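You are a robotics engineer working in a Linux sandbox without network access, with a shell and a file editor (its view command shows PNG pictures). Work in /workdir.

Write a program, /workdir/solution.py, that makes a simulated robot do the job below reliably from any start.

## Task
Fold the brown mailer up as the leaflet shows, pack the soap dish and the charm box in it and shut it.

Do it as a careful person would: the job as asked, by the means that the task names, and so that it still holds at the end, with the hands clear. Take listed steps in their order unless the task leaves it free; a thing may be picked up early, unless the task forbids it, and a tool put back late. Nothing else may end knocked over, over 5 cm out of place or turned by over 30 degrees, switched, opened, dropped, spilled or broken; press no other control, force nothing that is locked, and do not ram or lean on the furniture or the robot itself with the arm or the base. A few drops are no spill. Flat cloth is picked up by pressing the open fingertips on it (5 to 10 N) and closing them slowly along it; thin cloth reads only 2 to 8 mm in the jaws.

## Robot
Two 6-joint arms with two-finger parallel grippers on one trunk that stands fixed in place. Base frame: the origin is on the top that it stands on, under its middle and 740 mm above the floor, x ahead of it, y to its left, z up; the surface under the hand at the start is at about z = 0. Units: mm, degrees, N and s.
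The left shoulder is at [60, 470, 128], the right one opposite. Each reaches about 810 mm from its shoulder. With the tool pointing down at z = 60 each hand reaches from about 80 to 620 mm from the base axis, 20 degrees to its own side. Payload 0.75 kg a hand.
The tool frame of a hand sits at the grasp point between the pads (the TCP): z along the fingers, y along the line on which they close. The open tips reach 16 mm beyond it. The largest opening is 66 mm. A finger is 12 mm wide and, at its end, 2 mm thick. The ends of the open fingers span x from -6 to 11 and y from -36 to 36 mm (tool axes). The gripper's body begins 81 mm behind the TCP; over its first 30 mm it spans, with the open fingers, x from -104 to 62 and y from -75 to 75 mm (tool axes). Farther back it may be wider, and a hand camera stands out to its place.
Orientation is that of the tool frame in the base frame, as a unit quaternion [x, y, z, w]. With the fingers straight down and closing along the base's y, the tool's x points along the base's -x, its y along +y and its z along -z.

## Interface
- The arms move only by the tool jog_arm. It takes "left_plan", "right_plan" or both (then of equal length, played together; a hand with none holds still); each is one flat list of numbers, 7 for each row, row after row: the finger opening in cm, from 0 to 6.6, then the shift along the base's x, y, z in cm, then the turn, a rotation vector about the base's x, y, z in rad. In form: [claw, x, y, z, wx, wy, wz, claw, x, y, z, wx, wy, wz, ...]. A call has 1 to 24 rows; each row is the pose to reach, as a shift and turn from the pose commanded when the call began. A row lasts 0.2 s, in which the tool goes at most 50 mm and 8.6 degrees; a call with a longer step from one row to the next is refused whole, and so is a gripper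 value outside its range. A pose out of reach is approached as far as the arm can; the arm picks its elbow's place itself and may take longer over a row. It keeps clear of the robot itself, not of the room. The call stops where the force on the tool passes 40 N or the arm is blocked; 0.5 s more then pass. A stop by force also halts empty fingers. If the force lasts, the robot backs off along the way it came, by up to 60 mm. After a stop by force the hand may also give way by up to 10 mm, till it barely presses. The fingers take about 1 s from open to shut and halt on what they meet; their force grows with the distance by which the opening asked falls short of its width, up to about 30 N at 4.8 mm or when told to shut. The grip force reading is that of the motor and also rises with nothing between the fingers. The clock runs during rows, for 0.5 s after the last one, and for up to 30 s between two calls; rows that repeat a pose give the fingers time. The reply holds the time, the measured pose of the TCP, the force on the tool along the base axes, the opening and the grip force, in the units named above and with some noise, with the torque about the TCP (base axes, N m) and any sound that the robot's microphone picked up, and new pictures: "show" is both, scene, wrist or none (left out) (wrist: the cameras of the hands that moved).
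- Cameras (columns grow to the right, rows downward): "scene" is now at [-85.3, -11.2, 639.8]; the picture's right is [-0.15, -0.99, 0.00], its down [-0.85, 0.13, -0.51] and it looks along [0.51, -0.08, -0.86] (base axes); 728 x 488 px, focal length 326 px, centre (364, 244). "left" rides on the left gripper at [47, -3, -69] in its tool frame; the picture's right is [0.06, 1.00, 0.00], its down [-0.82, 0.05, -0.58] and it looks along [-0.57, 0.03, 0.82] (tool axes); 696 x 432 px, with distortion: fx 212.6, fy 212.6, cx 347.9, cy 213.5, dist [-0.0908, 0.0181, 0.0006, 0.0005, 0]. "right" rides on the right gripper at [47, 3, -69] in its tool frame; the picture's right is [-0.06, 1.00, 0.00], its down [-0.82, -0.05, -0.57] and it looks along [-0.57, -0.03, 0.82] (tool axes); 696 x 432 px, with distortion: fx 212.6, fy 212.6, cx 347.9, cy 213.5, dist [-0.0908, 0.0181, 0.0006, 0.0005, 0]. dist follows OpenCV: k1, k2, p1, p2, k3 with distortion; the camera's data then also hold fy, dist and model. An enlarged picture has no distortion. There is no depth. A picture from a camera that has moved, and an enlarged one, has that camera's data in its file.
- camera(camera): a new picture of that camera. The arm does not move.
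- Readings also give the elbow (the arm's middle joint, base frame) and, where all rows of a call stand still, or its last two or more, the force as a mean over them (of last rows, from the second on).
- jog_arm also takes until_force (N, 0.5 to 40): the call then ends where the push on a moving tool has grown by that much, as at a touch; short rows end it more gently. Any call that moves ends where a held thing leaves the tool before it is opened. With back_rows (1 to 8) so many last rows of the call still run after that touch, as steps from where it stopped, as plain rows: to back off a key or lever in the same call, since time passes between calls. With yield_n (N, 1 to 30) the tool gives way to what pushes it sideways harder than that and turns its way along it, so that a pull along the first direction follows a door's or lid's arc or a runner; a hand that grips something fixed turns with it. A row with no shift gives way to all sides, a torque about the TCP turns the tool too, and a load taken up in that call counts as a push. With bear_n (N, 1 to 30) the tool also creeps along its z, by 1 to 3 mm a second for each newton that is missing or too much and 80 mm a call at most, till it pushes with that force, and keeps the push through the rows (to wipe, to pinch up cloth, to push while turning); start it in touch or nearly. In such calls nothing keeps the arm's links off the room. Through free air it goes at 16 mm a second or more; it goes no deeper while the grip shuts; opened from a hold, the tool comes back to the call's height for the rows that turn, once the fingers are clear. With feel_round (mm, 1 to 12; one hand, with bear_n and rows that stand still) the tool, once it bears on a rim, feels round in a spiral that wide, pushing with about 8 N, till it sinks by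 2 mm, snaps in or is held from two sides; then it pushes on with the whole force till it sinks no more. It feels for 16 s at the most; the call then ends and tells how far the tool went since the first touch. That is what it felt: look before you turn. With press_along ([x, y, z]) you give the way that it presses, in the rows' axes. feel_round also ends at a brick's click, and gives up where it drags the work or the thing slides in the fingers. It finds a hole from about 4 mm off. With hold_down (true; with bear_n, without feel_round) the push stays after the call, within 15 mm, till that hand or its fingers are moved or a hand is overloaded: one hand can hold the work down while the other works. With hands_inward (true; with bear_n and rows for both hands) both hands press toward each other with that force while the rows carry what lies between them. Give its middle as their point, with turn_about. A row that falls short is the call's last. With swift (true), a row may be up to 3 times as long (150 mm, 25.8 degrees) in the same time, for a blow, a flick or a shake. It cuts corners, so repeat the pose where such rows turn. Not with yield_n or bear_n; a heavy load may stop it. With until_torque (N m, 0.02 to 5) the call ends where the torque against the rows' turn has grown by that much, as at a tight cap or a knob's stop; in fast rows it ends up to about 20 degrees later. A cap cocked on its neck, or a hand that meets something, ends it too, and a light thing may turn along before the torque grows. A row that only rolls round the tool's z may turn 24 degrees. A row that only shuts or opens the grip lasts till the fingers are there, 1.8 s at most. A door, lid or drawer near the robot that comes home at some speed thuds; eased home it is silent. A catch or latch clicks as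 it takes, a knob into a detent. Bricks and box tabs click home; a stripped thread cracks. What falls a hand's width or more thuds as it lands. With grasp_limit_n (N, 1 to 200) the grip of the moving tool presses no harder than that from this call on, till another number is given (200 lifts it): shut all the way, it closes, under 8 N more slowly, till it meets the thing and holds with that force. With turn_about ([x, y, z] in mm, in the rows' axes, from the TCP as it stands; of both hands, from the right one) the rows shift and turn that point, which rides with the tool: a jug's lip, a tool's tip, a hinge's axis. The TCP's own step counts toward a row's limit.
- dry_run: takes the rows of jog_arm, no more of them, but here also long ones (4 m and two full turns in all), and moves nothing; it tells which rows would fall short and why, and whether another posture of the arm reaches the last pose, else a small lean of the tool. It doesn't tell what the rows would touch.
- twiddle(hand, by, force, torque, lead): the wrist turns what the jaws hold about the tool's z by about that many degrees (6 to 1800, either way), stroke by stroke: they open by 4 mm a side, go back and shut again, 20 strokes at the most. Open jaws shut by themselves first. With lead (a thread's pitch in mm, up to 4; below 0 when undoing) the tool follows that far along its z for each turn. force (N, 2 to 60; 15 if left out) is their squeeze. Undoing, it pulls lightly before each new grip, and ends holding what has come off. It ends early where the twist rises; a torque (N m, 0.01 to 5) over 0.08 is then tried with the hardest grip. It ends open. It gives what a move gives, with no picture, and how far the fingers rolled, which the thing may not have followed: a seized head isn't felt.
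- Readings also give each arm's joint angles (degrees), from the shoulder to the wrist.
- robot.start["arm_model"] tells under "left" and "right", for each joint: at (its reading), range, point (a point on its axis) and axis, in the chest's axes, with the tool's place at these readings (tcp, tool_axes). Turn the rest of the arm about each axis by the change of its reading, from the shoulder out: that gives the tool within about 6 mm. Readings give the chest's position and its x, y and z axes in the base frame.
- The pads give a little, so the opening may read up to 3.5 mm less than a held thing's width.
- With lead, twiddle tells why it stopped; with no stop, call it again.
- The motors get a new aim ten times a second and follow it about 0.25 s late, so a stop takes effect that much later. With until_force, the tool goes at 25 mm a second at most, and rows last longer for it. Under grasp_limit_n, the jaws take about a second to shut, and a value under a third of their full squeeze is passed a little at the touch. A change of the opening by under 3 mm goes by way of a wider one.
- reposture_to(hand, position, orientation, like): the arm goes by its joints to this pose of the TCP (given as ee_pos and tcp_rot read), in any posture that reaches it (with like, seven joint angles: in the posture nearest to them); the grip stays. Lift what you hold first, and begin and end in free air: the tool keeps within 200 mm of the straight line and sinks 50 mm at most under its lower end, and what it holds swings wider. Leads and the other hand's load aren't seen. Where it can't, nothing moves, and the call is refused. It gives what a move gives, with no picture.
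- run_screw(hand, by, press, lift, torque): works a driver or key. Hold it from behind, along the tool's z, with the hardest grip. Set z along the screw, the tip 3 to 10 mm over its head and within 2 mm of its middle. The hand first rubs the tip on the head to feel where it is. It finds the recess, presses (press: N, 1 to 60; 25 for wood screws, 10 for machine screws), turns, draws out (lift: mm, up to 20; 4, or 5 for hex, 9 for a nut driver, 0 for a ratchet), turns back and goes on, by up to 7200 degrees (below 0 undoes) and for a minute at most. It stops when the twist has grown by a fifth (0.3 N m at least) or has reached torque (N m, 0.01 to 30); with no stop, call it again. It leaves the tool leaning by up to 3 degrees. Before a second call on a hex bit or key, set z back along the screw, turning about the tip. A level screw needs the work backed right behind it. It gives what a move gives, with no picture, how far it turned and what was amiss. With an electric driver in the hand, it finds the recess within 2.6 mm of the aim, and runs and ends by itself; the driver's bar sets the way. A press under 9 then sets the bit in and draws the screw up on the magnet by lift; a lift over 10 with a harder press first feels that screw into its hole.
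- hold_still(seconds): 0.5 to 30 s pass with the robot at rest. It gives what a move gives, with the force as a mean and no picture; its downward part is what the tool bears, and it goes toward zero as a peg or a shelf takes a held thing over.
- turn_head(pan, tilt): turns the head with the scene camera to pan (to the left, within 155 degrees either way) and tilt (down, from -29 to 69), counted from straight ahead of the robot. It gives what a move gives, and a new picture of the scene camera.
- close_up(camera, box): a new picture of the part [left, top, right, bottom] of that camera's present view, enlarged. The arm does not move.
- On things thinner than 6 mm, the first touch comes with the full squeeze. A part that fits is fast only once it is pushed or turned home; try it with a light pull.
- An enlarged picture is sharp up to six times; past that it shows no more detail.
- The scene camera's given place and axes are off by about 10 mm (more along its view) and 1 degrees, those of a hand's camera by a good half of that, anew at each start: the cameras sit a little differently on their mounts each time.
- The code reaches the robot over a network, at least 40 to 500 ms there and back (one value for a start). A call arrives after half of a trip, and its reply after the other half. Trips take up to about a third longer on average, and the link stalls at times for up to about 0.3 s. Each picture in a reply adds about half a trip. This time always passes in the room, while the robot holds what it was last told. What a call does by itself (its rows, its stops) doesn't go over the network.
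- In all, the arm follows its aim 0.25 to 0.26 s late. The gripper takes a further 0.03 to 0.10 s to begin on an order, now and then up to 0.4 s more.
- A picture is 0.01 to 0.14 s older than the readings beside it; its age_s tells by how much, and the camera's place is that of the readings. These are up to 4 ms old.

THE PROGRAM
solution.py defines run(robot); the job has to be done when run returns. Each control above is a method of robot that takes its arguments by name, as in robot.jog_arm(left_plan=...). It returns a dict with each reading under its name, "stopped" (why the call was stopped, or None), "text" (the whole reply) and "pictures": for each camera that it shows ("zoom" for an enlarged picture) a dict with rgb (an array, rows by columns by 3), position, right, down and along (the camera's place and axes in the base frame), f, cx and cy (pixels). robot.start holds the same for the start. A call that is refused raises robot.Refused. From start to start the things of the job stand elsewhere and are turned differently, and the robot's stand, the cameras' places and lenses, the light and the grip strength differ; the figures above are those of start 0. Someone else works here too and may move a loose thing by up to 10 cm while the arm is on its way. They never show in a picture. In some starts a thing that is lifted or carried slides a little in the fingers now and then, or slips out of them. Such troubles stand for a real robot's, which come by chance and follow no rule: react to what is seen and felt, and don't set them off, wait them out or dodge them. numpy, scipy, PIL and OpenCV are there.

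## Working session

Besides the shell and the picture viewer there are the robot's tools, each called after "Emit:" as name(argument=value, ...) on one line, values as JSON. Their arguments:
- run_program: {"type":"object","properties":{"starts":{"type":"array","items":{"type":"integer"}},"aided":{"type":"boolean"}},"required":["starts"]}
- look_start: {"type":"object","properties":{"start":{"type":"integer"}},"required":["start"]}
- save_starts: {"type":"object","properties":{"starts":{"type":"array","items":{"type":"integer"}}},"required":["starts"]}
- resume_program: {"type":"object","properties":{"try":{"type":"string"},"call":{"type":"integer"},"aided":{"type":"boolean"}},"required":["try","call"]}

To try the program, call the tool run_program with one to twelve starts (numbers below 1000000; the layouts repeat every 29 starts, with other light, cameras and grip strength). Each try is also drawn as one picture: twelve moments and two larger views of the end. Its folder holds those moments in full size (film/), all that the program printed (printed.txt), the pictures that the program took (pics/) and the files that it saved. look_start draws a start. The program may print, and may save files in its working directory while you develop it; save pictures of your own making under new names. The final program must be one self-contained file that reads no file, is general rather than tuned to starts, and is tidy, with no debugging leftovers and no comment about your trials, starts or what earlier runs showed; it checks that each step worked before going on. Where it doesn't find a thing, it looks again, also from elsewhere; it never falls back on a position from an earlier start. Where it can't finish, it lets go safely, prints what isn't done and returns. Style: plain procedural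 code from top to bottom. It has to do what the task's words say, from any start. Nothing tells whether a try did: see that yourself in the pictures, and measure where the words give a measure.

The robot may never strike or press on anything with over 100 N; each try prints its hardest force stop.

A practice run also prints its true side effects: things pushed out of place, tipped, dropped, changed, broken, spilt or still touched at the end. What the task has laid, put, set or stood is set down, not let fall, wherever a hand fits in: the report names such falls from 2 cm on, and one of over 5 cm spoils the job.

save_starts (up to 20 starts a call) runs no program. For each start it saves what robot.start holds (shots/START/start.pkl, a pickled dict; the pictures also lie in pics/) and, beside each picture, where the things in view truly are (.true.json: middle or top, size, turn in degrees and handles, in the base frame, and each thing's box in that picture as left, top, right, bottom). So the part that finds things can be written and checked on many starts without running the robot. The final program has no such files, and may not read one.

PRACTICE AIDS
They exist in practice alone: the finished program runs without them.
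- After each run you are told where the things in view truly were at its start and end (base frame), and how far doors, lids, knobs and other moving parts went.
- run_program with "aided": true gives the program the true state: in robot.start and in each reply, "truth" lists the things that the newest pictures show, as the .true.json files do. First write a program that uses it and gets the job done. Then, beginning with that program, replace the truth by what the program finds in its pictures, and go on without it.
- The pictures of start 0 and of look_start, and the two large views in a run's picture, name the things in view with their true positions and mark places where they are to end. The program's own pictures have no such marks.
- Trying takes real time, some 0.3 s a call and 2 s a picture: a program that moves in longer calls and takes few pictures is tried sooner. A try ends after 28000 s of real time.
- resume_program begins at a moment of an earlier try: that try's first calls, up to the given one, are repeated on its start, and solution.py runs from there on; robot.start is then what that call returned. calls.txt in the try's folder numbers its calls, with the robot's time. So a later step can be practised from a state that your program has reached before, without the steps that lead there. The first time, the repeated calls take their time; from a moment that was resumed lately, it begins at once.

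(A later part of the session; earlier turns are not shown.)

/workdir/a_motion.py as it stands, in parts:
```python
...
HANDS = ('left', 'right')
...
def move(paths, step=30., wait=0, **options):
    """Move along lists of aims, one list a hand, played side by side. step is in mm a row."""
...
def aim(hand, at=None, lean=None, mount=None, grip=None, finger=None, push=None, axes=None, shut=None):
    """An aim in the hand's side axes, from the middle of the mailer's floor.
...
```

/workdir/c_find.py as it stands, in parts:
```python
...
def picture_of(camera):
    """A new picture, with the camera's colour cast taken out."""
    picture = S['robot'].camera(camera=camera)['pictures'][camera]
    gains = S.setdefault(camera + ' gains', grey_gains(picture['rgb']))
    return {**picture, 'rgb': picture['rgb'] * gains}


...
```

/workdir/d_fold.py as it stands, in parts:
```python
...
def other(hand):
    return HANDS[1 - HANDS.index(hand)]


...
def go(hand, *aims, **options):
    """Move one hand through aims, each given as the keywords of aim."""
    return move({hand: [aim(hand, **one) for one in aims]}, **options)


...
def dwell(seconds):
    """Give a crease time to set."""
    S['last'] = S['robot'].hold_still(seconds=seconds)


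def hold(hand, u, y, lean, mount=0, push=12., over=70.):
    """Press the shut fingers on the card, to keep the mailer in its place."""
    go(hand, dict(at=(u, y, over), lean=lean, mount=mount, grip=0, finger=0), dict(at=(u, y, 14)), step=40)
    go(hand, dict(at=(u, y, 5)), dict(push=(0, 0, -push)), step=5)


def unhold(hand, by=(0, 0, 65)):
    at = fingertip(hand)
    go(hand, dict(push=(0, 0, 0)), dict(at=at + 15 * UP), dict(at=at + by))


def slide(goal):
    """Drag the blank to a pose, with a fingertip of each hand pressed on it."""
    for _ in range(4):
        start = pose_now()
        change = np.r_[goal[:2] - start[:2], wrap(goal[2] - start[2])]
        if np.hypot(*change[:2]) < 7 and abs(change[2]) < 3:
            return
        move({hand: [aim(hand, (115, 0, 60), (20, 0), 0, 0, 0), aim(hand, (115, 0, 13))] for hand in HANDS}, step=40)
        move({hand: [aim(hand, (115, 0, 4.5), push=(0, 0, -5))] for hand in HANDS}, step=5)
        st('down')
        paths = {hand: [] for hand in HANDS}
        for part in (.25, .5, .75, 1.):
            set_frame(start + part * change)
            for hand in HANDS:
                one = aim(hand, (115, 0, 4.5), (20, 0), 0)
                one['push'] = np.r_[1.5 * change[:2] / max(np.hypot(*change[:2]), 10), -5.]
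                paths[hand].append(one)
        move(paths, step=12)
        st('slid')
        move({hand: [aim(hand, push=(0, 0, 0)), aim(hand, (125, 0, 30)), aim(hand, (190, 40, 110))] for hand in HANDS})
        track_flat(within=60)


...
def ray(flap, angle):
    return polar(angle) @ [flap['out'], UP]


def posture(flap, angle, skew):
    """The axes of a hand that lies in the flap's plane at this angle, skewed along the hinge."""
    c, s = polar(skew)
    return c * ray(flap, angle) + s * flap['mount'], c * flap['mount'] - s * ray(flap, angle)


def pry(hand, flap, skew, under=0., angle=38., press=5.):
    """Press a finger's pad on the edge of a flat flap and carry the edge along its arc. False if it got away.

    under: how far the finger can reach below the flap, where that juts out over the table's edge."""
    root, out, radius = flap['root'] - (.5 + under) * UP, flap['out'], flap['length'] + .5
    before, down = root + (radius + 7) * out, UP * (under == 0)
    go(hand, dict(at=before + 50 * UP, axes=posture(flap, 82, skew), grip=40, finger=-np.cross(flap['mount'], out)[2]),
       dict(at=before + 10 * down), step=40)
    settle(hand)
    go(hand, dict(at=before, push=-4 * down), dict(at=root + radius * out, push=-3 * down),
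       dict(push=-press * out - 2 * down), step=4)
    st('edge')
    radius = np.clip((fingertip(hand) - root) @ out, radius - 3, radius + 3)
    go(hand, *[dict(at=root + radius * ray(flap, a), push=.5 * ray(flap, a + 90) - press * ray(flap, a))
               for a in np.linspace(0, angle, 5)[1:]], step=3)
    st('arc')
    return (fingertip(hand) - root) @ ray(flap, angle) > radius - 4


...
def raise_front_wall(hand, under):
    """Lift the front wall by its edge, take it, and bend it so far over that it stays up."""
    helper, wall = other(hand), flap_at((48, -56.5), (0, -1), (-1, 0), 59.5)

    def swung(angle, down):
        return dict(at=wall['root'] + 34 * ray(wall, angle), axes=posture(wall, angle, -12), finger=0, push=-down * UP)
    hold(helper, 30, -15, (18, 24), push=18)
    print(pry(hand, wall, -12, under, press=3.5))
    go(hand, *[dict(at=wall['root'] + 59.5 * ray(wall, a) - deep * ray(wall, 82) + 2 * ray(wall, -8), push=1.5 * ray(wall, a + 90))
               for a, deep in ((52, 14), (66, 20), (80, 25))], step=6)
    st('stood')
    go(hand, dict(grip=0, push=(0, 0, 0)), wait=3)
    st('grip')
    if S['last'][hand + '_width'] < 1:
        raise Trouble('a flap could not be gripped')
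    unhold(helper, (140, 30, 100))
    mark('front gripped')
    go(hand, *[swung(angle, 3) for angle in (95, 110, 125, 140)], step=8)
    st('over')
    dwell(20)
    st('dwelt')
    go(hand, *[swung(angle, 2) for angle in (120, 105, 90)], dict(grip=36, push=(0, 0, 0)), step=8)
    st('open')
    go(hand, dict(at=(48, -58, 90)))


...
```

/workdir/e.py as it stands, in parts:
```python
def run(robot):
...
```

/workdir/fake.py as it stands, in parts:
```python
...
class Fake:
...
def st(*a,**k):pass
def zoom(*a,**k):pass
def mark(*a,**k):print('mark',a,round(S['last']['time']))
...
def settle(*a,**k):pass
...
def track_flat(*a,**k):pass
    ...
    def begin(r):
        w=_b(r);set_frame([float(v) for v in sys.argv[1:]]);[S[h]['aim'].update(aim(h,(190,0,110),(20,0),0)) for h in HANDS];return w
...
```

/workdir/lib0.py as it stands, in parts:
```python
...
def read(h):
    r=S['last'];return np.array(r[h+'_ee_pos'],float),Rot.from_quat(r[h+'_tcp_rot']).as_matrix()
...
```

```bash
cd /workdir && cat b_vision.py c_find.py dev.py e.py mk.py
```

```text
# ---------------------------------------------------------------- pictures

CARD = 3.
EAR = [(85., 60.), (133., 60.), (137.6, 64.5), (137.6, 98.3), (112.5, 111.8), (87., 113.6)]
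SIDE = [(85., 58.2), (148.3, 58.2), (149.3, 53.8), (211.5, 50.4), (211.5, 40.5), (214.6, 38.5), (214.6, 20.8),
        (211.5, 18.8)]
LID = [(85., 116.), (78., 116.), (78., 118.7), (86., 119.8), (93.5, 123.5), (102., 130.3), (110., 139.), (119., 151.5),
       (127., 164.8), (127., 201.), (78., 218.), (78., 224.5), (72.5, 227.), (72.5, 257.5), (70., 267.5),
       (62.5, 275.), (52.5, 277.5), (0., 277.5)]
HALF = ([(0., -105.), (6., -106.5), (9.5, -110.), (11., -116.), (85., -116.)] + [(x, -y) for x, y in EAR[::-1] + SIDE]
        + SIDE[::-1] + EAR + LID)
SLOT = np.array([(79.5, 17.9), (84.3, 17.9), (84.3, 41.5), (79.5, 41.5)])


def outline_lines():
    """Points along the flat blank's edges, and the outward normal at each."""
    shapes = [np.array(HALF + [(-x, y) for x, y in HALF[-2:0:-1]])]
    shapes += [(SLOT * [a, b])[::-a * b] for a in (1, -1) for b in (1, -1)]
    points, normals = [], []
    for shape in shapes:
        for a, b in zip(shape, np.roll(shape, -1, 0)):
            count = int(np.linalg.norm(b - a) * 2) + 1
            points += list(np.linspace(a, b, 2 * count + 1)[1::2])
            normals += [np.array([b[1] - a[1], a[0] - b[0]]) / np.linalg.norm(b - a)] * count
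    return cKDTree(points), np.array(normals)


OUTLINE, NORMALS = outline_lines()
NEAREST = OUTLINE.query(np.mgrid[-400:400, -400:400].transpose(1, 2, 0))[1]


def off_outline(points):
    """Signed distance of points in the mailer's frame from the flat blank's outline; negative inside."""
    cell = np.clip(np.rint(points).astype(int) + 400, 0, 799)
    k = NEAREST[cell[..., 0], cell[..., 1]]
    gap = points - OUTLINE.data[k]
    across, whole = np.sum(gap * NORMALS[k], -1), np.linalg.norm(gap, axis=-1)
    return np.where(whole > abs(across) + 1.5, np.sign(across) * whole, across)


def view_of(picture):
    """Place and axes (right, down, along) that a picture's camera is said to have."""
    axes = np.array([picture['right'], picture['down'], picture['along']], float).T
    return np.array(picture['position'], float), Rotation.from_matrix(axes).as_matrix()


def lens(picture):
    K = np.array([[picture['f'], 0, picture['cx']], [0, picture.get('fy', picture['f']), picture['cy']], [0, 0, 1.]])
    return K, np.array(picture.get('dist', np.zeros(5)), float)


def rays(picture, pixels):
    """Directions, in the camera's axes, in which pixels look."""
    flat = cv2.undistortPoints(np.array(pixels, float).reshape(-1, 1, 2), *lens(picture)).reshape(-1, 2)
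    return np.c_[flat, np.ones(len(flat))]


def project(picture, view, points):
    local = (np.reshape(points, (-1, 3)) - view[0]) @ view[1]
    local[:, 2] = np.maximum(local[:, 2], 1.)
    return cv2.projectPoints(local, np.zeros(3), np.zeros(3), *lens(picture))[0].reshape(-1, 2)


def on_level(view, directions, z):
    """Where rays meet the level plane at height z."""
    d = directions @ view[1].T
    return view[0] + d * ((z - view[0][2]) / np.minimum(d[:, 2], -.02))[:, None]


def grey_gains(rgb):
    """Gains that turn the table, the coolest of the large light areas, into a middle grey."""
    light = cv2.blur(rgb, (5, 5)).reshape(-1, 3).astype(float)
    light = light[light.min(1) > .65 * np.percentile(light.min(1), 90)]
    order = np.argsort(light[:, 0] / light[:, 2])
    return np.float32(165 / np.median(light[order[len(order) // 10:len(order) * 2 // 5]], 0))


def card_mask(rgb):
    """Pixels of the colour of brown card."""
    r, g, b = np.moveaxis(cv2.GaussianBlur(rgb.astype(np.float32), (0, 0), .8), 2, 0)
    return (r - b > .19 * r) & (r > 70) & (g - b > .35 * (r - b)) & (g - b < .85 * (r - b))


def card_edges(rgb):
    """Points on the edges of brown card, to a part of a pixel, but none along the robot's dark parts."""
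    warm = cv2.GaussianBlur(rgb[..., 0].astype(np.float32) - rgb[..., 2], (0, 0), .9)
    gx, gy = cv2.Scharr(warm, cv2.CV_32F, 1, 0) / 32, cv2.Scharr(warm, cv2.CV_32F, 0, 1) / 32
    size = np.hypot(gx, gy)
    dark = cv2.morphologyEx(np.uint8(rgb.max(2) < 80), cv2.MORPH_OPEN, np.ones((7, 7)))
    v, u = np.nonzero((size > 5) & (cv2.dilate(dark, np.ones((9, 9))) == 0))
    at, inward = np.c_[u, v], np.c_[gx[v, u], gy[v, u]] / size[v, u, None]

    def sample(image, k):
        return map_coordinates(image, (at + k * inward).T[::-1], order=1)
    before, peak, after = sample(size, -1), size[v, u], sample(size, 1)
    card = np.float32(card_mask(rgb))
    keep = (peak >= before) & (peak > after) & (sample(card, 2.5) > .9) & (sample(card, -2.5) < .6)
    shift = (after - before) / np.maximum(4 * peak - 2 * before - 2 * after, 1e-6)
    return (at + shift[:, None] * inward)[keep]


def to_mailer(points, pose):
    """Base-frame points in the frame of a mailer that lies at pose (x, y, yaw)."""
    return (points - [pose[0], pose[1], 0.]) @ turn(z=pose[2])


def nudged(view, change):
    """A camera's view shifted (mm) and turned (degrees) along its own axes."""
    return view[0] + view[1] @ change[:3], view[1] @ turn(*change[3:6])


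def outline_misses(directions, view, pose):
    """How far the edge points are seen from the blank's outline, as angles in thousandths."""
    points = on_level(view, directions, CARD)
    reach = np.linalg.norm(points - view[0], axis=1)
    return 1000 * off_outline(to_mailer(points, pose)[:, :2]) / reach * np.sqrt(np.minimum(view[0][2] / reach * 1.5, 1))


def robust_fit(misses, start, spread, scales):
    """Least squares that ignores misses far over the scale, with a prior of this spread about zero."""
    x = np.array(start, float)
    for scale in scales:
        for _ in range(4):
            r = misses(x)
            J = np.array([misses(x + 1e-7 * s * e) - r for s, e in zip(spread, np.eye(len(x)))]).T / 1e-7
            w = 1 / (1 + (r / scale) ** 2) ** 2 / scale ** 2 / 4
            H = (J.T * w) @ J + np.eye(len(x))
            x -= spread * np.linalg.solve(H, (J.T * w) @ r + x / spread)
    return x
# ---------------------------------------------------------------- finding the blank, and the arms' errors

def picture_of(camera):
    """A new picture, with the camera's colour cast taken out."""
    picture = S['robot'].camera(camera=camera)['pictures'][camera]
    gains = S.setdefault(camera + ' gains', grey_gains(picture['rgb']))
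    return {**picture, 'rgb': picture['rgb'] * gains}


def from_above(picture, view, image, z, middle, cells, cell):
    """An image of the picture's size, laid on the level z: rows run along y and columns along x."""
    x, y = np.meshgrid(*[m + (np.arange(cells) - cells // 2) * cell for m in middle])
    points = np.c_[x.ravel(), y.ravel(), np.full(x.size, z)]
    pixels = np.float32(project(picture, view, points))
    local = (points - view[0]) @ view[1]
    pixels[np.hypot(local[:, 0], local[:, 1]) > 2 * local[:, 2]] = -9
    return cv2.remap(image, pixels.reshape(cells, cells, 2), None, cv2.INTER_LINEAR)


def rough_pose(picture, view, middle, reach, yaws):
    """The pose, within reach of middle, at which the blank best covers the brown of a picture."""
    half, cell = 75, 4.
    cells = 2 * (half + int(reach / cell)) + 1
    brown = np.float32(card_mask(picture['rgb']))
    seen = from_above(picture, view, brown - (picture['rgb'].min(2) > 90) * (1 - brown), CARD, middle, cells, cell)
    grid = np.dstack(np.meshgrid(*[(np.arange(2 * half + 1) - half) * cell] * 2))
    best = (-np.inf,)
    for yaw in yaws:
        off = off_outline(grid @ turn(z=yaw)[:2, :2])
        match = cv2.matchTemplate(seen, np.float32((off < 0) * 2. - (off < 30)), cv2.TM_CCORR)
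        row, column = np.unravel_index(match.argmax(), match.shape)
        best = max(best, (match.max(), *(middle + (np.array([column, row]) - len(match) // 2) * cell), yaw))
    return np.array(best[1:])


def edge_rays(picture, view, pose, within):
    """Rays to those edges of card that lie near the blank's outline."""
    directions = rays(picture, card_edges(picture['rgb']))
    near = abs(off_outline(to_mailer(on_level(view, directions, CARD), pose)[:, :2])) < within
    return directions[near][::max(1, near.sum() // 300)]


def blank_in(picture):
    """The flat blank's pose and the scene camera's error, or None."""
    view = view_of(picture)
    rough = rough_pose(picture, view, np.array([170., 0.]), 260, range(-180, 180, 3))
    directions = edge_rays(picture, view, rough, 20)
    if len(directions) < 150:
        return None

    def misses(x):
        return outline_misses(directions, nudged(view, x), rough + x[6:])
    x = robust_fit(misses, np.zeros(9), np.array([8, 8, 14, 1, 1, 1, 30, 30, 10.]), (20, 10, 5, 3, 2))
    return (rough + x[6:], x[:6]) if np.mean(abs(misses(x)) < 4) > .6 else None


def seat_of(hand):
    """Where the hand's camera is said to sit, in the tool's frame."""
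    start = S['robot'].start
    p, R = np.array(start[hand + '_ee_pos']), Rotation.from_quat(start[hand + '_tcp_rot']).as_matrix()
    place, axes = view_of(start['pictures'][hand])
    return R.T @ (place - p), R.T @ axes


def joints_in(hand, picture):
    """Joint angles at which a hand's picture was taken."""
    (place, axes), seat = view_of(picture), S[hand]['seat']
    return inverse(hand, place - axes @ seat[1].T @ seat[0], axes @ seat[1].T)


def hand_view(hand, q, errors):
    (p, R), seat = true_pose(hand, q, errors), nudged(S[hand]['seat'], errors[9:])
    return p + R @ seat[0], R @ seat[1]


def look(camera):
    """A new picture, and where its camera truly is."""
    picture = picture_of(camera)
    if camera == 'scene':
        return picture, nudged(view_of(picture), S['scene error'])
    return picture, hand_view(camera, joints_in(camera, picture), S[camera]['errors'])


def tip_marks(pictures):
    """For both open fingers, the column of the tip's innermost corner and the row of its topmost one."""
    bright = cv2.resize(np.max([p['rgb'].max(2) for p in pictures], 0)[140:230], None, fx=4, fy=4)
    dark = cv2.morphologyEx(np.uint8(bright < .58 * np.median(bright[:, 1240:1540])), cv2.MORPH_OPEN, np.ones((3, 3)))
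    marks = []
    for first, inner in ((920, np.max), (1400, np.min)):
        rows, columns = np.nonzero(dark[:, first:first + 460])
        marks += [(inner(columns) + first - 1.5) / 4, (rows.min() - 1.5) / 4 + 140] if len(rows) else [np.nan] * 2
    return np.array(marks)


def arm_errors(hand, pictures, pose):
    """Fit an arm's errors to its camera's pictures of the flat blank and of its own fingertips."""
    spread = np.array([2., 2, 2, 2, 2, 3, 20, 20, 2, 4, 4, 4, .7, .7, .7])
    corners = np.array([TIP + [x, y, 0.] for y in (-34., 34.) for x in (-4.9, 4.9)])
    marks, views, errors = tip_marks(pictures), [], np.zeros(15)

    def misses(x):
        tips = project(pictures[0], nudged(S[hand]['seat'], x[9:]), corners)[range(4), [0, 1, 0, 1]] - marks
        tips = np.nan_to_num([(tips[0] + tips[2]) / 2, tips[1], tips[3]])
        return np.concatenate([np.repeat(tips, 50)]
                              + [outline_misses(d, hand_view(hand, q, x), pose) for q, d in views])
    for picture in pictures:
        q = joints_in(hand, picture)
        views.append((q, edge_rays(picture, hand_view(hand, q, errors), pose, 15 if views else 60)))
        errors = robust_fit(misses, errors, spread, (20, 8) if views[1:] else (120, 60, 30, 15, 8))
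    errors = robust_fit(misses, errors, spread, (5, 3))
    return errors, np.mean(abs(misses(errors)) < 6)


def set_frame(pose):
    S['centre'], S['yaw'] = np.array([pose[0], pose[1], 0.]), pose[2]


def pose_now():
    return np.array([*S['centre'][:2], S['yaw']])


def find_blank():
    """Find the flat blank with the scene camera, turning the head if need be."""
    for pan, tilt in ((0, 66), (-20, 66), (20, 66), (0, 52)):
        S['robot'].turn_head(pan=pan, tilt=tilt)
        picture = picture_of('scene')
        found = blank_in(picture)
        if found:
            return picture, found[0]
    raise Trouble('the flat mailer was not found')


def survey():
    """Find the blank, and learn from pictures of it how far the arms and cameras are off."""
    set_frame((210., 0., 90.))
    move({hand: [aim(hand, (220, 0, 200), (0, 0), 0, 66, 0)] for hand in HANDS}, step=40)
    for _ in range(3):
        scene, pose = find_blank()
        set_frame((210., np.clip(pose[1], -70, 70), 90.))
        pictures = {hand: [] for hand in HANDS}
        for at, lean, mount in (((200, 0, 190), (0, 0), 0), ((150, 60, 90), (25, 0), -70), ((130, 80, 65), (20, 25), 0),
                                ((150, 0, 110), (10, 0), 0), ((130, -70, 80), (10, -10), 70),
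                                ((115, 0, 60), (40, 0), 0)):
            move({hand: [aim(hand, at, lean, mount)] for hand in HANDS}, step=40, wait=2)
            for hand in HANDS:
                pictures[hand].append(picture_of(hand))
        fits = {hand: arm_errors(hand, pictures[hand], pose) for hand in HANDS}
        print(pose, fits)
        if min(share for _, share in fits.values()) > .75:
            break
        move({hand: [aim(hand, (220, 0, 200), (0, 0), 0)] for hand in HANDS}, step=40)
    else:
        raise Trouble('the hand cameras could not be matched to the mailer')
    shift = np.r_[np.mean([errors[6:8] for errors, _ in fits.values()], 0), 0.]
    for hand in HANDS:
        S[hand]['errors'] = fits[hand][0] - np.r_[np.zeros(6), shift, np.zeros(6)]
        adopt(hand)
    view, error = view_of(scene), blank_in(scene)[1]
    S['scene error'] = error - np.r_[shift @ view[1], 0., 0., 0.]
    set_frame(pose - shift)


def prepare(robot):
    S.update(robot=robot, last=robot.start)
    for hand in HANDS:
        S[hand] = dict(errors=np.zeros(15), seat=seat_of(hand), sag=SAG)
        resync(hand)
        S[hand]['sent'] = reading(hand)[0] + [0., 0., 7.4], DOWN


def table_edge():
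    """How far ahead the table reaches."""
    picture, view = look('scene')
    level = from_above(picture, view, picture['rgb'].max(2), 0., (350., 0.), 151, 3.)
    dark = np.nonzero(np.percentile(level, 70, axis=0) < 110)[0]
    return 350. + 3 * (dark[0] - 75) if len(dark) else np.inf


def track_flat(keep=lambda x, y: np.ones(len(x), bool), within=12.):
    """Bring the mailer's pose up to date from the edges of those of its parts that still lie flat."""
    picture, view = look('scene')
    pose = pose_now()
    if within > 20:
        pose = rough_pose(picture, view, pose[:2], within, pose[2] + np.arange(-30, 31, 2))
    directions = rays(picture, card_edges(picture['rgb']))
    x, y, _ = points = to_mailer(on_level(view, directions, CARD), pose).T
    directions = directions[keep(x, y) & (abs(off_outline(points[:2].T)) < 12)]
    change = robust_fit(lambda c: outline_misses(directions, view, pose + c), np.zeros(3), np.array([15, 15, 6.]),
                        (12, 6, 3, 1.5))
    good = np.sum(abs(outline_misses(directions, view, pose + change)) < 2)
    print('   track', pose + change, pose + change - pose_now(), good, len(directions))
    if good > 40:
        set_frame(pose + change)
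    return good > 40
import pickle
np.set_printoptions(precision=1,suppress=True,linewidth=200)
class Wrap:
    def __init__(s,robot,n): s.r=robot;s.start=robot.start;s.Refused=robot.Refused;s.n=n;s.states={}
    def __getattr__(s,k):
        def f(**kw):
            s.n+=1
            return getattr(s.r,k)(**kw)
        return f
def mark(tag=''):
    w=S['robot'];w.states[w.n]=pickle.dumps({a:({x:y for x,y in b.items() if x!='pictures'} if a=='last' else b) for a,b in S.items() if a!='robot'})
    pickle.dump(w.states,open('states.pkl','wb'));print('MARK',w.n,tag,'t',S['last']['time'])
def begin(robot):
    w=Wrap(robot,RESUME[0] if RESUME else 0)
    if RESUME: S.update(pickle.loads(RESUME[1]));S['robot']=w;[S[h]['aim'].setdefault('shut',0) for h in HANDS]
    else: prepare(w)
    return w
def extra(r):
    print('   |',' | '.join(l for l in r['text'].split('\n') if not l.startswith(('left_','right_','time','chest','head','truth','left j','right j','stops so')))[:400])
def A(r=None):
    r=r or S['robot'].camera(camera='scene');o={t['name'][13:]:t['now'] for t in r.get('truth',[]) if 'now' in t}
    for t in r.get('truth',[]):
        if t['name']=='brown mailer lid': o['Z']=t['centre'][2]
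    m=[(*map(int,t['centre']),t['yaw'],t['tilt']) for t in r.get('truth',[]) if t['name']=='brown mailer']
    return ' '.join(''.join(w[0] for w in k.split())+('g' if 'wing' in k else '')+'=%.0f'%v for k,v in sorted(o.items()) if abs(v)>1.5)+' '+str(m)
def st(tag='',look=False):
    print(' ',tag,*[f"{h[0]}{fingertip(h)} F{force(h).round().astype(int)}w{S['last'][h+'_width']:.0f}" for h in HANDS if fingertip(h)[0]<185 or fingertip(h)[2]<90],A(None if look else S['last']))
def err(h): return side_axes(h).T@miss(h)
def show_q(h,**k): print('   q',h,joints_for(h,{**S[h]['aim'],**aim(h,**k)}))
def zoom(P=(0,0,30),w=200):
    c=S['robot'].camera(camera='scene')['pictures']['scene'];u,v=project(c,view_of(c),S['centre']+turn(z=S['yaw'])@P)[0]
    return S['robot'].close_up(camera='scene',box=[int(u-w/2),int(v-w*.4),int(u+w/2),int(v+w*.4)])
_command=command
WARN={}
def command(hand,aim):
    q0=S[hand]['q'];r=_command(hand,aim);q=S[hand]['q'];w=[]
    if q[4]<11: w.append('singular')
    if not(-102<q[1]<68 and 6<q[2]<174 and abs(q[3])<165 and q[4]<123 and abs(q[5])<168): w.append('limit')
    if abs(q-q0).max()>25: w.append('jump')
    if w:
        key=(hand,tuple(w),tuple(np.round(aim['at']/40)))
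        if key not in WARN: WARN[key]=1;print('   WARN',hand,w,q.round(0),'at',side_axes(hand).T@(aim['at']-S['centre']))
    return r
def run(robot):
    robot=begin(robot)
    raise_front_wall('left',9)
    move({h:[aim(h,(190,20,120),(20,0),0,0,0)] for h in HANDS})
    track_flat(lambda x,y:y>-55,40)
    st('done');mark('front wall')
    slide(np.array([323.,0,90]))
    raise_back_wall('left')
    move({h:[aim(h,(220,0,130),(20,0),0,0,0)] for h in HANDS})
    st('done',1);zoom((0,30,60),300);mark('back wall')
import sys,pickle,glob
res=None
if len(sys.argv)>1:
    d=glob.glob(f'runs/{int(sys.argv[1]):03d}_*')[0];n=int(sys.argv[2]);res=(n,pickle.load(open(d+'/states.pkl','rb'))[n])
open('solution.py','w').write(f'RESUME={res!r}\n'+''.join(open(f).read()+'\n\n' for f in sorted(glob.glob('[a-d]_*.py'))+['dev.py','e.py']))
```

Emit:
resume_program(try="036_start16", call=46, aided=true)

```text
start 16: the program crashed; ended at 79 s after 8 calls; force stops 0; side effects: mailer is still touched; picture: runs/056_start16/film.png
truly, at the start (base frame, mm): brown mailer middle [215.0, -18.0, 2.0], turned 88.0 degrees; soap dish middle [146.0, 312.0, 9.0], turned -58.0 degrees; brown mailer inside top [211.0, -18.0, 3.0], turned 88.0 degrees; charm box middle [223.0, -353.0, 9.0], turned 34.0 degrees; brown mailer right front ear middle [303.0, 89.0, 2.0], turned to -0.0 degrees (shut 90.0, open 0.0); brown mailer right outer wall middle [219.0, 100.0, 2.0], turned to -0.0 degrees (shut 90.0, open 0.0); brown mailer right wall top middle [219.0, 132.0, 2.0], turned to 0.0 degrees (shut 90.0, open 0.0); brown mailer right inner wall middle [220.0, 165.0, 2.0], turned to 0.0 degrees (shut 90.0, open 0.0); brown mailer front wall middle [301.0, -21.0, 2.0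], turned to 0.0 degrees (shut 90.0, open 0.0); brown mailer left front ear middle [296.0, -131.0, 2.0], turned to -0.0 degrees (shut 90.0, open 0.0); brown mailer right back ear middle [134.0, 94.0, 2.0], turned to 0.0 degrees (shut 90.0, open 0.0); brown mailer left wall top middle [211.0, -169.0, 2.0], turned to 0.0 degrees (shut 90.0, open 0.0); brown mailer left outer wall middle [212.0, -136.0, 2.0], turned to -0.0 degrees (shut 90.0, open 0.0); brown mailer left inner wall middle [210.0, -201.0, 2.0], turned to 0.0 degrees (shut 90.0, open 0.0); brown mailer back wall middle [129.0, -16.0, 2.0], turned to -0.0 degrees (shut 90.0, open 0.0); brown mailer left back ear middle [127.0, -126.0, 2.0], turned to 0.0 degrees (shut 90.0, open 0.0)
truly, at the end (base frame, mm): brown mailer middle [325.0, 2.0, 2.0], turned 90.0 degrees; soap dish middle [146.0, 312.0, 9.0], turned -58.0 degrees; brown mailer inside top [321.0, 2.0, 3.0], turned 90.0 degrees; charm box middle [223.0, -353.0, 9.0], turned 34.0 degrees; brown mailer front wall middle [411.0, 2.0, 1.0], turned to -1.6 degrees (shut 90.0, open 0.0); brown mailer right front ear middle [410.0, 111.0, 1.0], turned to 0.0 degrees (shut 90.0, open 0.0); brown mailer left outer wall middle [325.0, -116.0, 2.0], turned to 0.1 degrees (shut 90.0, open 0.0); brown mailer back wall middle [239.0, 2.0, 2.0], turned to -0.0 degrees (shut 90.0, open 0.0); brown mailer right outer wall middle [325.0, 120.0, 2.0], turned to 0.1 degrees (shut 90.0, open 0.0); brown mailer left front ear middle [409.0, -108.0, 1.0], turned to 0.1 degrees (shut 90.0, open 0.0); brown mailer left wall top middle [325.0, -149.0, 2.0], turned to 0.5 degrees (shut 90.0, open 0.0); brown mailer left back ear middle [240.0, -108.0, 2.0], turned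 to 0.1 degrees (shut 90.0, open 0.0); brown mailer right wall top middle [325.0, 153.0, 2.0], turned to 0.4 degrees (shut 90.0, open 0.0); brown mailer left inner wall middle [325.0, -181.0, 2.0], turned to -0.0 degrees (shut 90.0, open 0.0); brown mailer right inner wall middle [325.0, 185.0, 2.0], turned to -0.0 degrees (shut 90.0, open 0.0); brown mailer right back ear middle [241.0, 112.0, 2.0], turned to 0.0 degrees (shut 90.0, open 0.0)
truly, parts that move: brown mailer right front ear turns from 90 (shut) to 0 (open) degrees: -0 at the start, -0 to -0 on the way, 0 at the end; brown mailer right outer wall turns from 90 (shut) to 0 (open) degrees: -0 at the start, -0 to 0.1 on the way, 0.1 at the end; brown mailer right wall top turns from 90 (shut) to 0 (open) degrees: 0 at the start, 0 to 0.4 on the way, 0.4 at the end; brown mailer right inner wall turns from 90 (shut) to 0 (open) degrees: 0 at the start, 0 to 0 on the way, -0 at the end; brown mailer front wall turns from 90 (shut) to 0 (open) degrees: 0 at the start, -12.5 to 0.1 on the way, -1.6 at the end; brown mailer left front ear turns from 90 (shut) to 0 (open) degrees: -0 at the start, -0 to 0.1 on the way, 0.1 at the end; brown mailer right back ear turns from 90 (shut) to 0 (open) degrees: 0 at the start, 0 to 0 on the way, 0 at the end; brown mailer left wall top turns from 90 (shut) to 0 (open) degrees: 0 at the start, 0 to 0.6 on the way, 0.5 at the end
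  edge l[  48.6 -118.6   -5.2] F[ 0 -7  6]w40 r[ 31.2 -14.    4.2] F[-2 -1 23]w0 fw=-9 [(325, 2, 2, 90.0, 0)]
  arc l[ 41.  -88.4  14.8] F[-3 -2 -1]w41 r[ 31.3 -13.9   4.3] F[-3 -1 23]w0 fw=-2 [(325, 2, 2, 90.0, 0)]
False
  stood l[ 45.5 -57.9  24.9] F[-2 -3 -1]w41 r[ 31.4 -13.9   4.3] F[-3 -2 23]w0 fw=-2 [(325, 2, 2, 90.0, 0)]
  grip l[ 47.2 -64.6  32. ] F[2 3 0]w0 r[ 31.4 -13.9   4.3] F[-3 -1 23]w0 fw=-2 [(325, 2, 2, 90.0, 0)]
Traceback (most recent call last):
  File "solution.py", line 794, in run
    raise_front_wall('left',9)
    ~~~~~~~~~~~~~~~~^^^^^^^^^^
  File "solution.py", line 694, in raise_front_wall
    raise Trouble('a flap could not be gripped')
<run_path>.Trouble: a flap could not be gripped
```

```bash
cd /workdir && python3 - <<'E'
s=open('d_fold.py').read()
s=s.replace("axes=posture(flap, 82, skew), grip=40, finger","axes=posture(flap, 82 - 1.4 * under, skew), grip=40 + 1.5 * under, finger")
s=s.replace("print(pry(hand, wall, -12, under, press=3.5))","print(pry(hand, wall, -20, under, press=3.5))")
s=s.replace("""    go(hand, *[dict(at=wall['root'] + 59.5 * ray(wall, a) - deep * ray(wall, 82) + 2 * ray(wall, -8), push=1.5 * ray(wall, a + 90))
               for a, deep in ((52, 14), (66, 20), (80, 25))], step=6)""","""    go(hand, *[dict(at=wall['root'] + 59.5 * ray(wall, a) - deep * ray(wall, 78) + 2 * ray(wall, -8), push=1.5 * ray(wall, a + 90),
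                    axes=posture(wall, 78, -12), grip=36) for a, deep in ((52, 14), (66, 20), (78, 25))], step=6)""")
open('d_fold.py','w').write(s)
s=open('e.py').read().replace("'left',9","'left',7");open('e.py','w').write(s)
E
python3 mk.py 36 46 && python3 fake.py 2>&1 | grep WARN; cat fake.py
```

```text
# offline joint-limit check: python3 fake.py [x y yaw]
import sys,pickle,io,contextlib
src=open('solution.py').read();exec(compile(src,'solution.py','exec'))
class Fake:
    Refused=Exception
    def __init__(s): s.start=pickle.load(open('shots/16/start.pkl','rb'));s.t=0
    def jog_arm(s,**k):
        r=dict(S['last']);r['stopped']=None;r['text']='';r['time']=r['time']+len(k['left_plan'])/35+.8
        for h in HANDS:
            row=np.array(k[h+'_plan'][-7:]);p0,R0=S[h]['sent'];p=p0+row[1:4]*10;R=Rotation.from_rotvec(row[4:]).as_matrix()@R0
            q=inverse(h,p,R)+S[h]['sag']-STICK*S[h]['way'];p,R,_=forward(h,q)
            r[h+'_ee_pos']=p;r[h+'_tcp_rot']=Rotation.from_matrix(R).as_quat();r[h+'_width']=max(2,S[h]['aim']['grip'])
        return r
def st(*a,**k):pass
def zoom(*a,**k):pass
def mark(*a,**k):print('mark',a,round(S['last']['time']))
def A(*a):return ''
def settle(*a,**k):pass
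def track(*a,**k):pass
def dwell(*a):pass
def fingertip(h):return side_axes(h).T@(S[h]['aim']['at']-S['centre'])
def track_flat(*a,**k):pass
if len(sys.argv)>1:
    _b=begin
    def begin(r):
        w=_b(r);set_frame([float(v) for v in sys.argv[1:]]);[S[h]['aim'].update(aim(h,(190,0,110),(20,0),0)) for h in HANDS];return w
run(Fake());print('time',S['last']['time'])
```

Emit:
resume_program(try="036_start16", call=46, aided=true)

```text
start 16: the program ran to its end; ended at 202 s after 48 calls; force stops 0; side effects: none; picture: runs/057_start16/film.png
truly, at the start (base frame, mm): brown mailer middle [215.0, -18.0, 2.0], turned 88.0 degrees; soap dish middle [146.0, 312.0, 9.0], turned -58.0 degrees; brown mailer inside top [211.0, -18.0, 3.0], turned 88.0 degrees; charm box middle [223.0, -353.0, 9.0], turned 34.0 degrees; brown mailer right front ear middle [303.0, 89.0, 2.0], turned to -0.0 degrees (shut 90.0, open 0.0); brown mailer right outer wall middle [219.0, 100.0, 2.0], turned to -0.0 degrees (shut 90.0, open 0.0); brown mailer right wall top middle [219.0, 132.0, 2.0], turned to 0.0 degrees (shut 90.0, open 0.0); brown mailer right inner wall middle [220.0, 165.0, 2.0], turned to 0.0 degrees (shut 90.0, open 0.0); brown mailer front wall middle [301.0, -21.0, 2.0], turned to 0.0 degrees (shut 90.0, open 0.0); brown mailer left front ear middle [296.0, -131.0, 2.0], turned to -0.0 degrees (shut 90.0, open 0.0); brown mailer right back ear middle [134.0, 94.0, 2.0], turned to 0.0 degrees (shut 90.0, open 0.0); brown mailer left wall top middle [211.0, -169.0, 2.0], turned to 0.0 degrees (shut 90.0, open 0.0); brown mailer left outer wall middle [212.0, -136.0, 2.0], turned to -0.0 degrees (shut 90.0, open 0.0); brown mailer left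 inner wall middle [210.0, -201.0, 2.0], turned to 0.0 degrees (shut 90.0, open 0.0); brown mailer back wall middle [129.0, -16.0, 2.0], turned to -0.0 degrees (shut 90.0, open 0.0); brown mailer left back ear middle [127.0, -126.0, 2.0], turned to 0.0 degrees (shut 90.0, open 0.0)
truly, at the end (base frame, mm): brown mailer middle [327.0, 2.0, 2.0], turned 94.0 degrees; soap dish middle [146.0, 312.0, 9.0], turned -58.0 degrees; charm box middle [223.0, -353.0, 9.0], turned 34.0 degrees; brown mailer left lid wing middle [258.0, -102.0, 114.0], turned to 0.2 degrees (shut 90.0, open 0.0); brown mailer right inner wall middle [313.0, 185.0, 3.0], turned to -0.0 degrees (shut 90.0, open 0.0); brown mailer left inner wall middle [341.0, -180.0, 2.0], turned to -0.1 degrees (shut 90.0, open 0.0); brown mailer right lid wing middle [249.0, 94.0, 116.0], turned to 17.2 degrees (shut 90.0, open 0.0); brown mailer right wall top middle [316.0, 153.0, 2.0], turned to 1.0 degrees (shut 90.0, open 0.0); brown mailer left wall top middle [339.0, -148.0, 2.0], turned to 0.6 degrees (shut 90.0, open 0.0); brown mailer left back ear middle [274.0, -112.0, 29.0], turned to -1.2 degrees (shut 90.0, open 0.0); brown mailer right front ear middle [380.0, 117.0, 29.0], turned to -1.0 degrees (shut 90.0, open 0.0); brown mailer right outer wall middle [318.0, 120.0, 2.0], turned to 0.5 degrees (shut 90.0, open 0.0); brown mailer right back ear middle [257.0, 107.0, 29.0], turned to -1.2 degrees (shut 90.0, open 0.0); brown mailer left outer wall middle [336.0, -115.0, 2.0], turned to 0.0 degrees (shut 90.0, open 0.0); brown mailer left front ear middle [397.0, -102.0, 29.0], turned to -1.0 degrees (shut 90.0, open 0.0); brown mailer lid middle [251.0, -4.0, 114.0], turned to 0.5 degrees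 (shut 90.0, open 0.0)
truly, parts that move: brown mailer right front ear turns from 90 (shut) to 0 (open) degrees: -0 at the start, -5.5 to -0 on the way, -1 at the end; brown mailer right outer wall turns from 90 (shut) to 0 (open) degrees: -0 at the start, -0 to 2.5 on the way, 0.5 at the end; brown mailer right wall top turns from 90 (shut) to 0 (open) degrees: 0 at the start, 0 to 1 on the way, 1 at the end; brown mailer right inner wall turns from 90 (shut) to 0 (open) degrees: 0 at the start, 0 to 0 on the way, -0 at the end; brown mailer front wall turns from 90 (shut) to 0 (open) degrees: 0 at the start, 0 to 138.6 on the way, 82.5 at the end; brown mailer left front ear turns from 90 (shut) to 0 (open) degrees: -0 at the start, -5.5 to 0.1 on the way, -1 at the end; brown mailer right back ear turns from 90 (shut) to 0 (open) degrees: 0 at the start, -3.4 to 0.5 on the way, -1.2 at the end; brown mailer left wall top turns from 90 (shut) to 0 (open) degrees: 0 at the start, 0 to 1 on the way, 0.6 at the end
 stood l[ 52.2 -73.8  38.2] F[-2 -7  0]w36 r[30.  -8.9  4.1] F[ 0  2 25]w0 fw=61 [(318, 2, 2, 94.0, 0)]
  grip l[ 50.2 -64.   40.5] F[6 6 3]w3 r[30.5 -9.8  4.3] F[ 0  0 25]w0 fw=72 [(319, 1, 2, 93.0, 0)]
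MARK 56 front gripped t 83.2
  over l[ 44.4 -25.1  30. ] F[1 1 7]w2 r[171.8  22.2 100.9] F[-2  0  1]w0 fw=137 [(324, 0, 2, 91.0, 0)]
  dwelt l[ 44.4 -24.5  29. ] F[0 1 8]w2 r[173.4  22.4 100.9] F[-1  0  0]w0 fw=139 lfe=-6 rfe=-6 [(325, 0, 2, 91.0, 0)]
  open l[ 46.7 -55.   41. ] F[2 2 1]w36 r[173.5  22.4 101. ] F[ 0  0 -1]w0 fw=83 [(324, 3, 2, 90.0, 0)]
   track [322.7   4.1  89.7] [-0.5  1.8  0. ] 525 563
  done  [(324, 3, 2, 90.0, 0)]
MARK 62 front wall t 113.9
  edge l[127.9 181.4   0.2] F[10  2  4]w41 r[ 25.2 149.7   4.3] F[-1 -1 17]w0 Z=2 [(324, 4, 2, 90.0, 0)]
  arc l[119.3 181.2  28.7] F[9 2 3]w41 r[ 25.5 149.7   4.3] F[ 1 -2 18]w0 rlwg=35 [(324, 4, 2, 90.0, 0)]
True
  pried l[140.  180.7  10.3] F[0 0 1]w30 r[ 25.5 149.7   4.3] F[ 1 -2 18]w0 rlwg=12 [(324, 4, 2, 90.0, 0)]
  grip l[ 92.5 180.9  18.7] F[-3  0  1]w2 r[ 25.5 149.9   4.3] F[ 0  0 18]w0 rlwg=52 [(324, 4, 2, 90.0, 0)]
MARK 77 gripped t 150.9
  (15, 50, 8, 0) l[ 92.4 174.9  47. ] F[-8 -2 -9]w2 r[72.4 -7.2  3.4] F[ 3  4 22]w0 Z=25 bw=11 fw=82 lbe=2 low=3 l=-3 rlwg=48 tf=-12 [(324, 4, 6, 90.0, 3)]
  (35, 45, 25, 0) l[ 92.8 152.3  83.6] F[ 0  0 -4]w2 r[72.1 -7.5  3.4] F[ 2  3 22]w0 Z=62 bw=27 fw=82 low=3 l=5 rlwg=44 [(324, 4, 5, 90.0, 3)]
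  (60, 36, 42, 0) l[ 94.6 110.9 113.6] F[7 6 2]w2 r[72.3 -7.8  3.3] F[ 2  1 20]w0 Z=98 bw=50 fw=82 low=2 l=9 rlwg=38 [(324, 4, 5, 90.0, 2)]
  (80, 25, 50, 2) l[100.5  66.7 120.8] F[3 6 0]w2 r[72.6 -7.9  2.9] F[ 1  2 20]w0 Z=114 bw=77 fw=82 l=5 rlwg=27 [(324, 4, 2, 90.0, 0)]
  (97, 15, 55, 8) l[103.7  33.2 116.9] F[5 3 6]w2 r[72.7 -8.   2.7] F[ 0  1 20]w0 Z=114 bw=95 fw=82 l=5 rlwg=17 [(325, 4, 2, 90.0, 0)]
  (115, 8, 58, 6) l[100.7   2.1 106.1] F[4 1 6]w2 r[163.5  -6.6  68.2] F[-1 -2  0]w0 Z=105 l=6 rlwg=10 [(325, 0, 2, 90.0, 0)]
  (138, 0, 60, 5) l[ 95.9 -25.5  78.5] F[1 2 5]w2 r[163.8  -6.5  68. ] F[-2 -2 -2]w0 Z=77 l=6 [(312, -4, 2, 88.0, 0)]
  dwelt l[ 95.8 -26.5  77.3] F[-1  1  4]w2 r[164.9  -5.8  68.6] F[0 0 0]w0 Z=76 lbe=-3 l=5 rbe=-3 [(312, -4, 2, 88.0, 0)]
  back l[102.8  56.5 118.9] F[-1  0  3]w2 r[165.   -5.8  68.7] F[ 0 -1  0]w0 Z=121 rlwg=16 row=2 [(325, 1, 8, 97.0, 3)]
  free l[155.5  48.8 156.5] F[-2 -2  0]w30 r[165.1  -5.8  68.9] F[-1 -1  0]w0 rlwg=17 [(327, 2, 2, 94.0, 0)]
  done Z=114 rlwg=17 [(327, 2, 2, 94.0, 0)]
MARK 94 back wall t 200.9
```

```bash
cd /workdir && head -8 runs/057_start16/printed.txt; ls runs/057_start16/pics runs/057_start16/film; tail -5 runs/057_start16/calls.txt | cut -c1-200
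```

```text
  edge l[  47.  -114.    -6.6] F[-2 -9 -1]w52 r[ 31.  -13.1   4.2] F[-2 -1 24]w0  [(325, 2, 2, 90.0, 0)]
  arc l[  52.3 -100.6   22.1] F[-1 -8 -3]w52 r[ 30.3 -10.2   4.2] F[-1  2 24]w0 fw=28 [(320, 2, 2, 93.0, 0)]
False
  stood l[ 52.2 -73.8  38.2] F[-2 -7  0]w36 r[30.  -8.9  4.1] F[ 0  2 25]w0 fw=61 [(318, 2, 2, 94.0, 0)]
  grip l[ 50.2 -64.   40.5] F[6 6 3]w3 r[30.5 -9.8  4.3] F[ 0  0 25]w0 fw=72 [(319, 1, 2, 93.0, 0)]
MARK 56 front gripped t 83.2
  over l[ 44.4 -25.1  30. ] F[1 1 7]w2 r[171.8  22.2 100.9] F[-2  0  1]w0 fw=137 [(324, 0, 2, 91.0, 0)]
  dwelt l[ 44.4 -24.5  29. ] F[0 1 8]w2 r[173.4  22.4 100.9] F[-1  0  0]w0 fw=139 lfe=-6 rfe=-6 [(325, 0, 2, 91.0, 0)]
runs/057_start16/film:
00_60s.png
01_68s.png
02_76s.png
03_107s.png
04_114s.png
05_123s.png
06_130s.png
07_149s.png
08_157s.png
09_199s.png
10_201s.png
11_202s.png

runs/057_start16/pics:
061_scene.json
061_scene.png
082_scene.json
082_scene.png
119_scene.json
119_scene.png
120_scene.json
120_scene.png
121_zoom.json
121_zoom.png
90 198.6 s jog_arm
91 200.9 s jog_arm
92 201.2 s camera
93 201.6 s camera
94 201.9 s close_up
```

View /workdir/runs/057_start16/film.png

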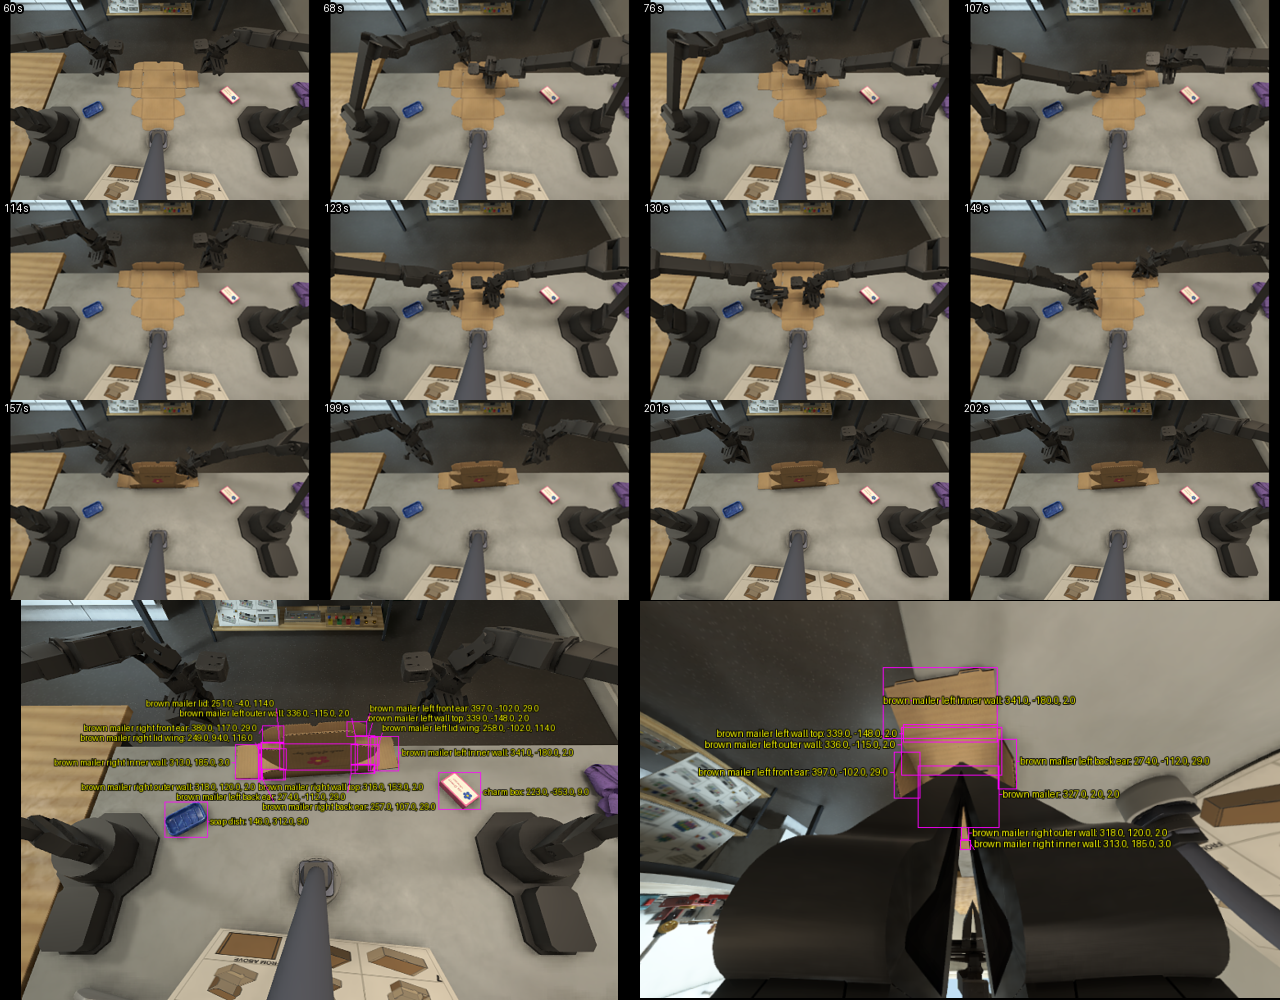

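```bash
cd /workdir && python3 - <<'E'
s=open('d_fold.py').read()
s=s.replace("def slide(goal):","def slide(goal, keep=lambda x, y: np.ones(len(x), bool)):")
s=s.replace("(115, 0, 60), (20, 0), 0, 0, 0), aim(hand, (115, 0, 13))","(150, 0, 70), (25, 0), 0, 0, 0), aim(hand, (128, 0, 13))")
s=s.replace("aim(hand, (115, 0, 4.5), push","aim(hand, (128, 0, 4.5), push").replace("aim(hand, (115, 0, 4.5), (20, 0), 0)","aim(hand, (128, 0, 4.5), (25, 0), 0)")
s=s.replace("aim(hand, (125, 0, 30)), aim(hand, (190, 40, 110))] for hand in HANDS})\n        track_flat(within=60)","aim(hand, (140, 0, 30)), aim(hand, (240, 0, 110))] for hand in HANDS})\n        track_flat(keep)")
s+='''

def fold_ears(hand):
    """Sweep the two ears of one side so far round that they spring back to a right angle."""
    helper = other(hand)
    hold(helper, 112, 0, (25, 0), -90, 20)
    go(hand, dict(at=(200, 85, 90), lean=(50, -3), mount=-90, grip=0, finger=0), dict(at=(124, 82, 22)), step=40)
    settle(hand)
    st('behind')
    for u, y, lean in (118, 42, (48, -12)), (97, 21, (35, -22)), (72, 22, (15, -28)), (56, 38, (10, -30)), (50, 48, (10, -30)):
        go(hand, dict(at=(u, y, 20), lean=lean), step=12)
        st((u, y), 1)
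    dwell(8)
    st('dwelt', 1)
    go(hand, dict(at=(50, 30, 45)), dict(at=(60, 5, 85), lean=(10, -15)))
    st('back ear', 1)
    go(hand, dict(at=(120, -84, 85), lean=(5, 0), mount=0, grip=62, finger=1), dict(at=(120, -84, 35)))
    settle(hand)
    for u, y in (118, -40), (98, -22), (72, -24), (58, -34):
        go(hand, dict(at=(u, y, 35)), step=12)
        st((u, y), 1)
    go(hand, dict(at=(60, -56, 35), finger=0, grip=9), wait=4)
    st('pinch', 1)
    go(hand, dict(grip=40), dict(at=(60, -56, 90)), dict(at=(200, 0, 110), lean=(20, 0)))
    unhold(helper, (90, 0, 100))
    st('ears', 1)
'''
open('d_fold.py','w').write(s)
open('e.py','w').write('''def run(robot):
    robot=begin(robot)
    flaps=lambda x,y:abs(x)>140
    move({h:[aim(h,(250,0,130))] for h in HANDS})
    track_flat(flaps);st('t',1)
    slide(np.array([235.,0,90]),flaps)
    st('slid',1);mark('slid')
    fold_ears('left')
    track_flat(flaps);mark('ears 1')
    fold_ears('right')
    track_flat(flaps);zoom((0,0,60),260);picture_of('left');picture_of('right');mark('ears 2')
''')
E
python3 mk.py 57 94 && python3 fake.py 2>&1 | tail -20
```

```text
mark ('slid',) 210
mark ('ears 1',) 250
Traceback (most recent call last):
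  File "/workdir/fake.py", line 27, in <module>
    run(Fake());print('time',S['last']['time'])
    ~~~^^^^^^^^
  File "solution.py", line 828, in run
    track_flat(flaps);zoom((0,0,60),260);picture_of('left');picture_of('right');mark('ears 2')
                                         ~~~~~~~~~~^^^^^^^^
  File "solution.py", line 379, in picture_of
    picture = S['robot'].camera(camera=camera)['pictures'][camera]
              ~~~~~~~~~~~~~~~~~^^^^^^^^^^^^^^^
  File "solution.py", line 780, in f
    return getattr(s.r,k)(**kw)
           ~~~~~~~^^^^^^^
AttributeError: 'Fake' object has no attribute 'camera'
```

```bash
cd /workdir && sed -i 's/^def track_flat(\*a,\*\*k):pass/def track_flat(*a,**k):pass\ndef picture_of(*a,**k):pass/' fake.py && python3 fake.py 235 0 90 2>&1 | tail -20
```

```text
mark ('slid',) 202
mark ('ears 1',) 243
mark ('ears 2',) 280
time 280.30000000000047
```

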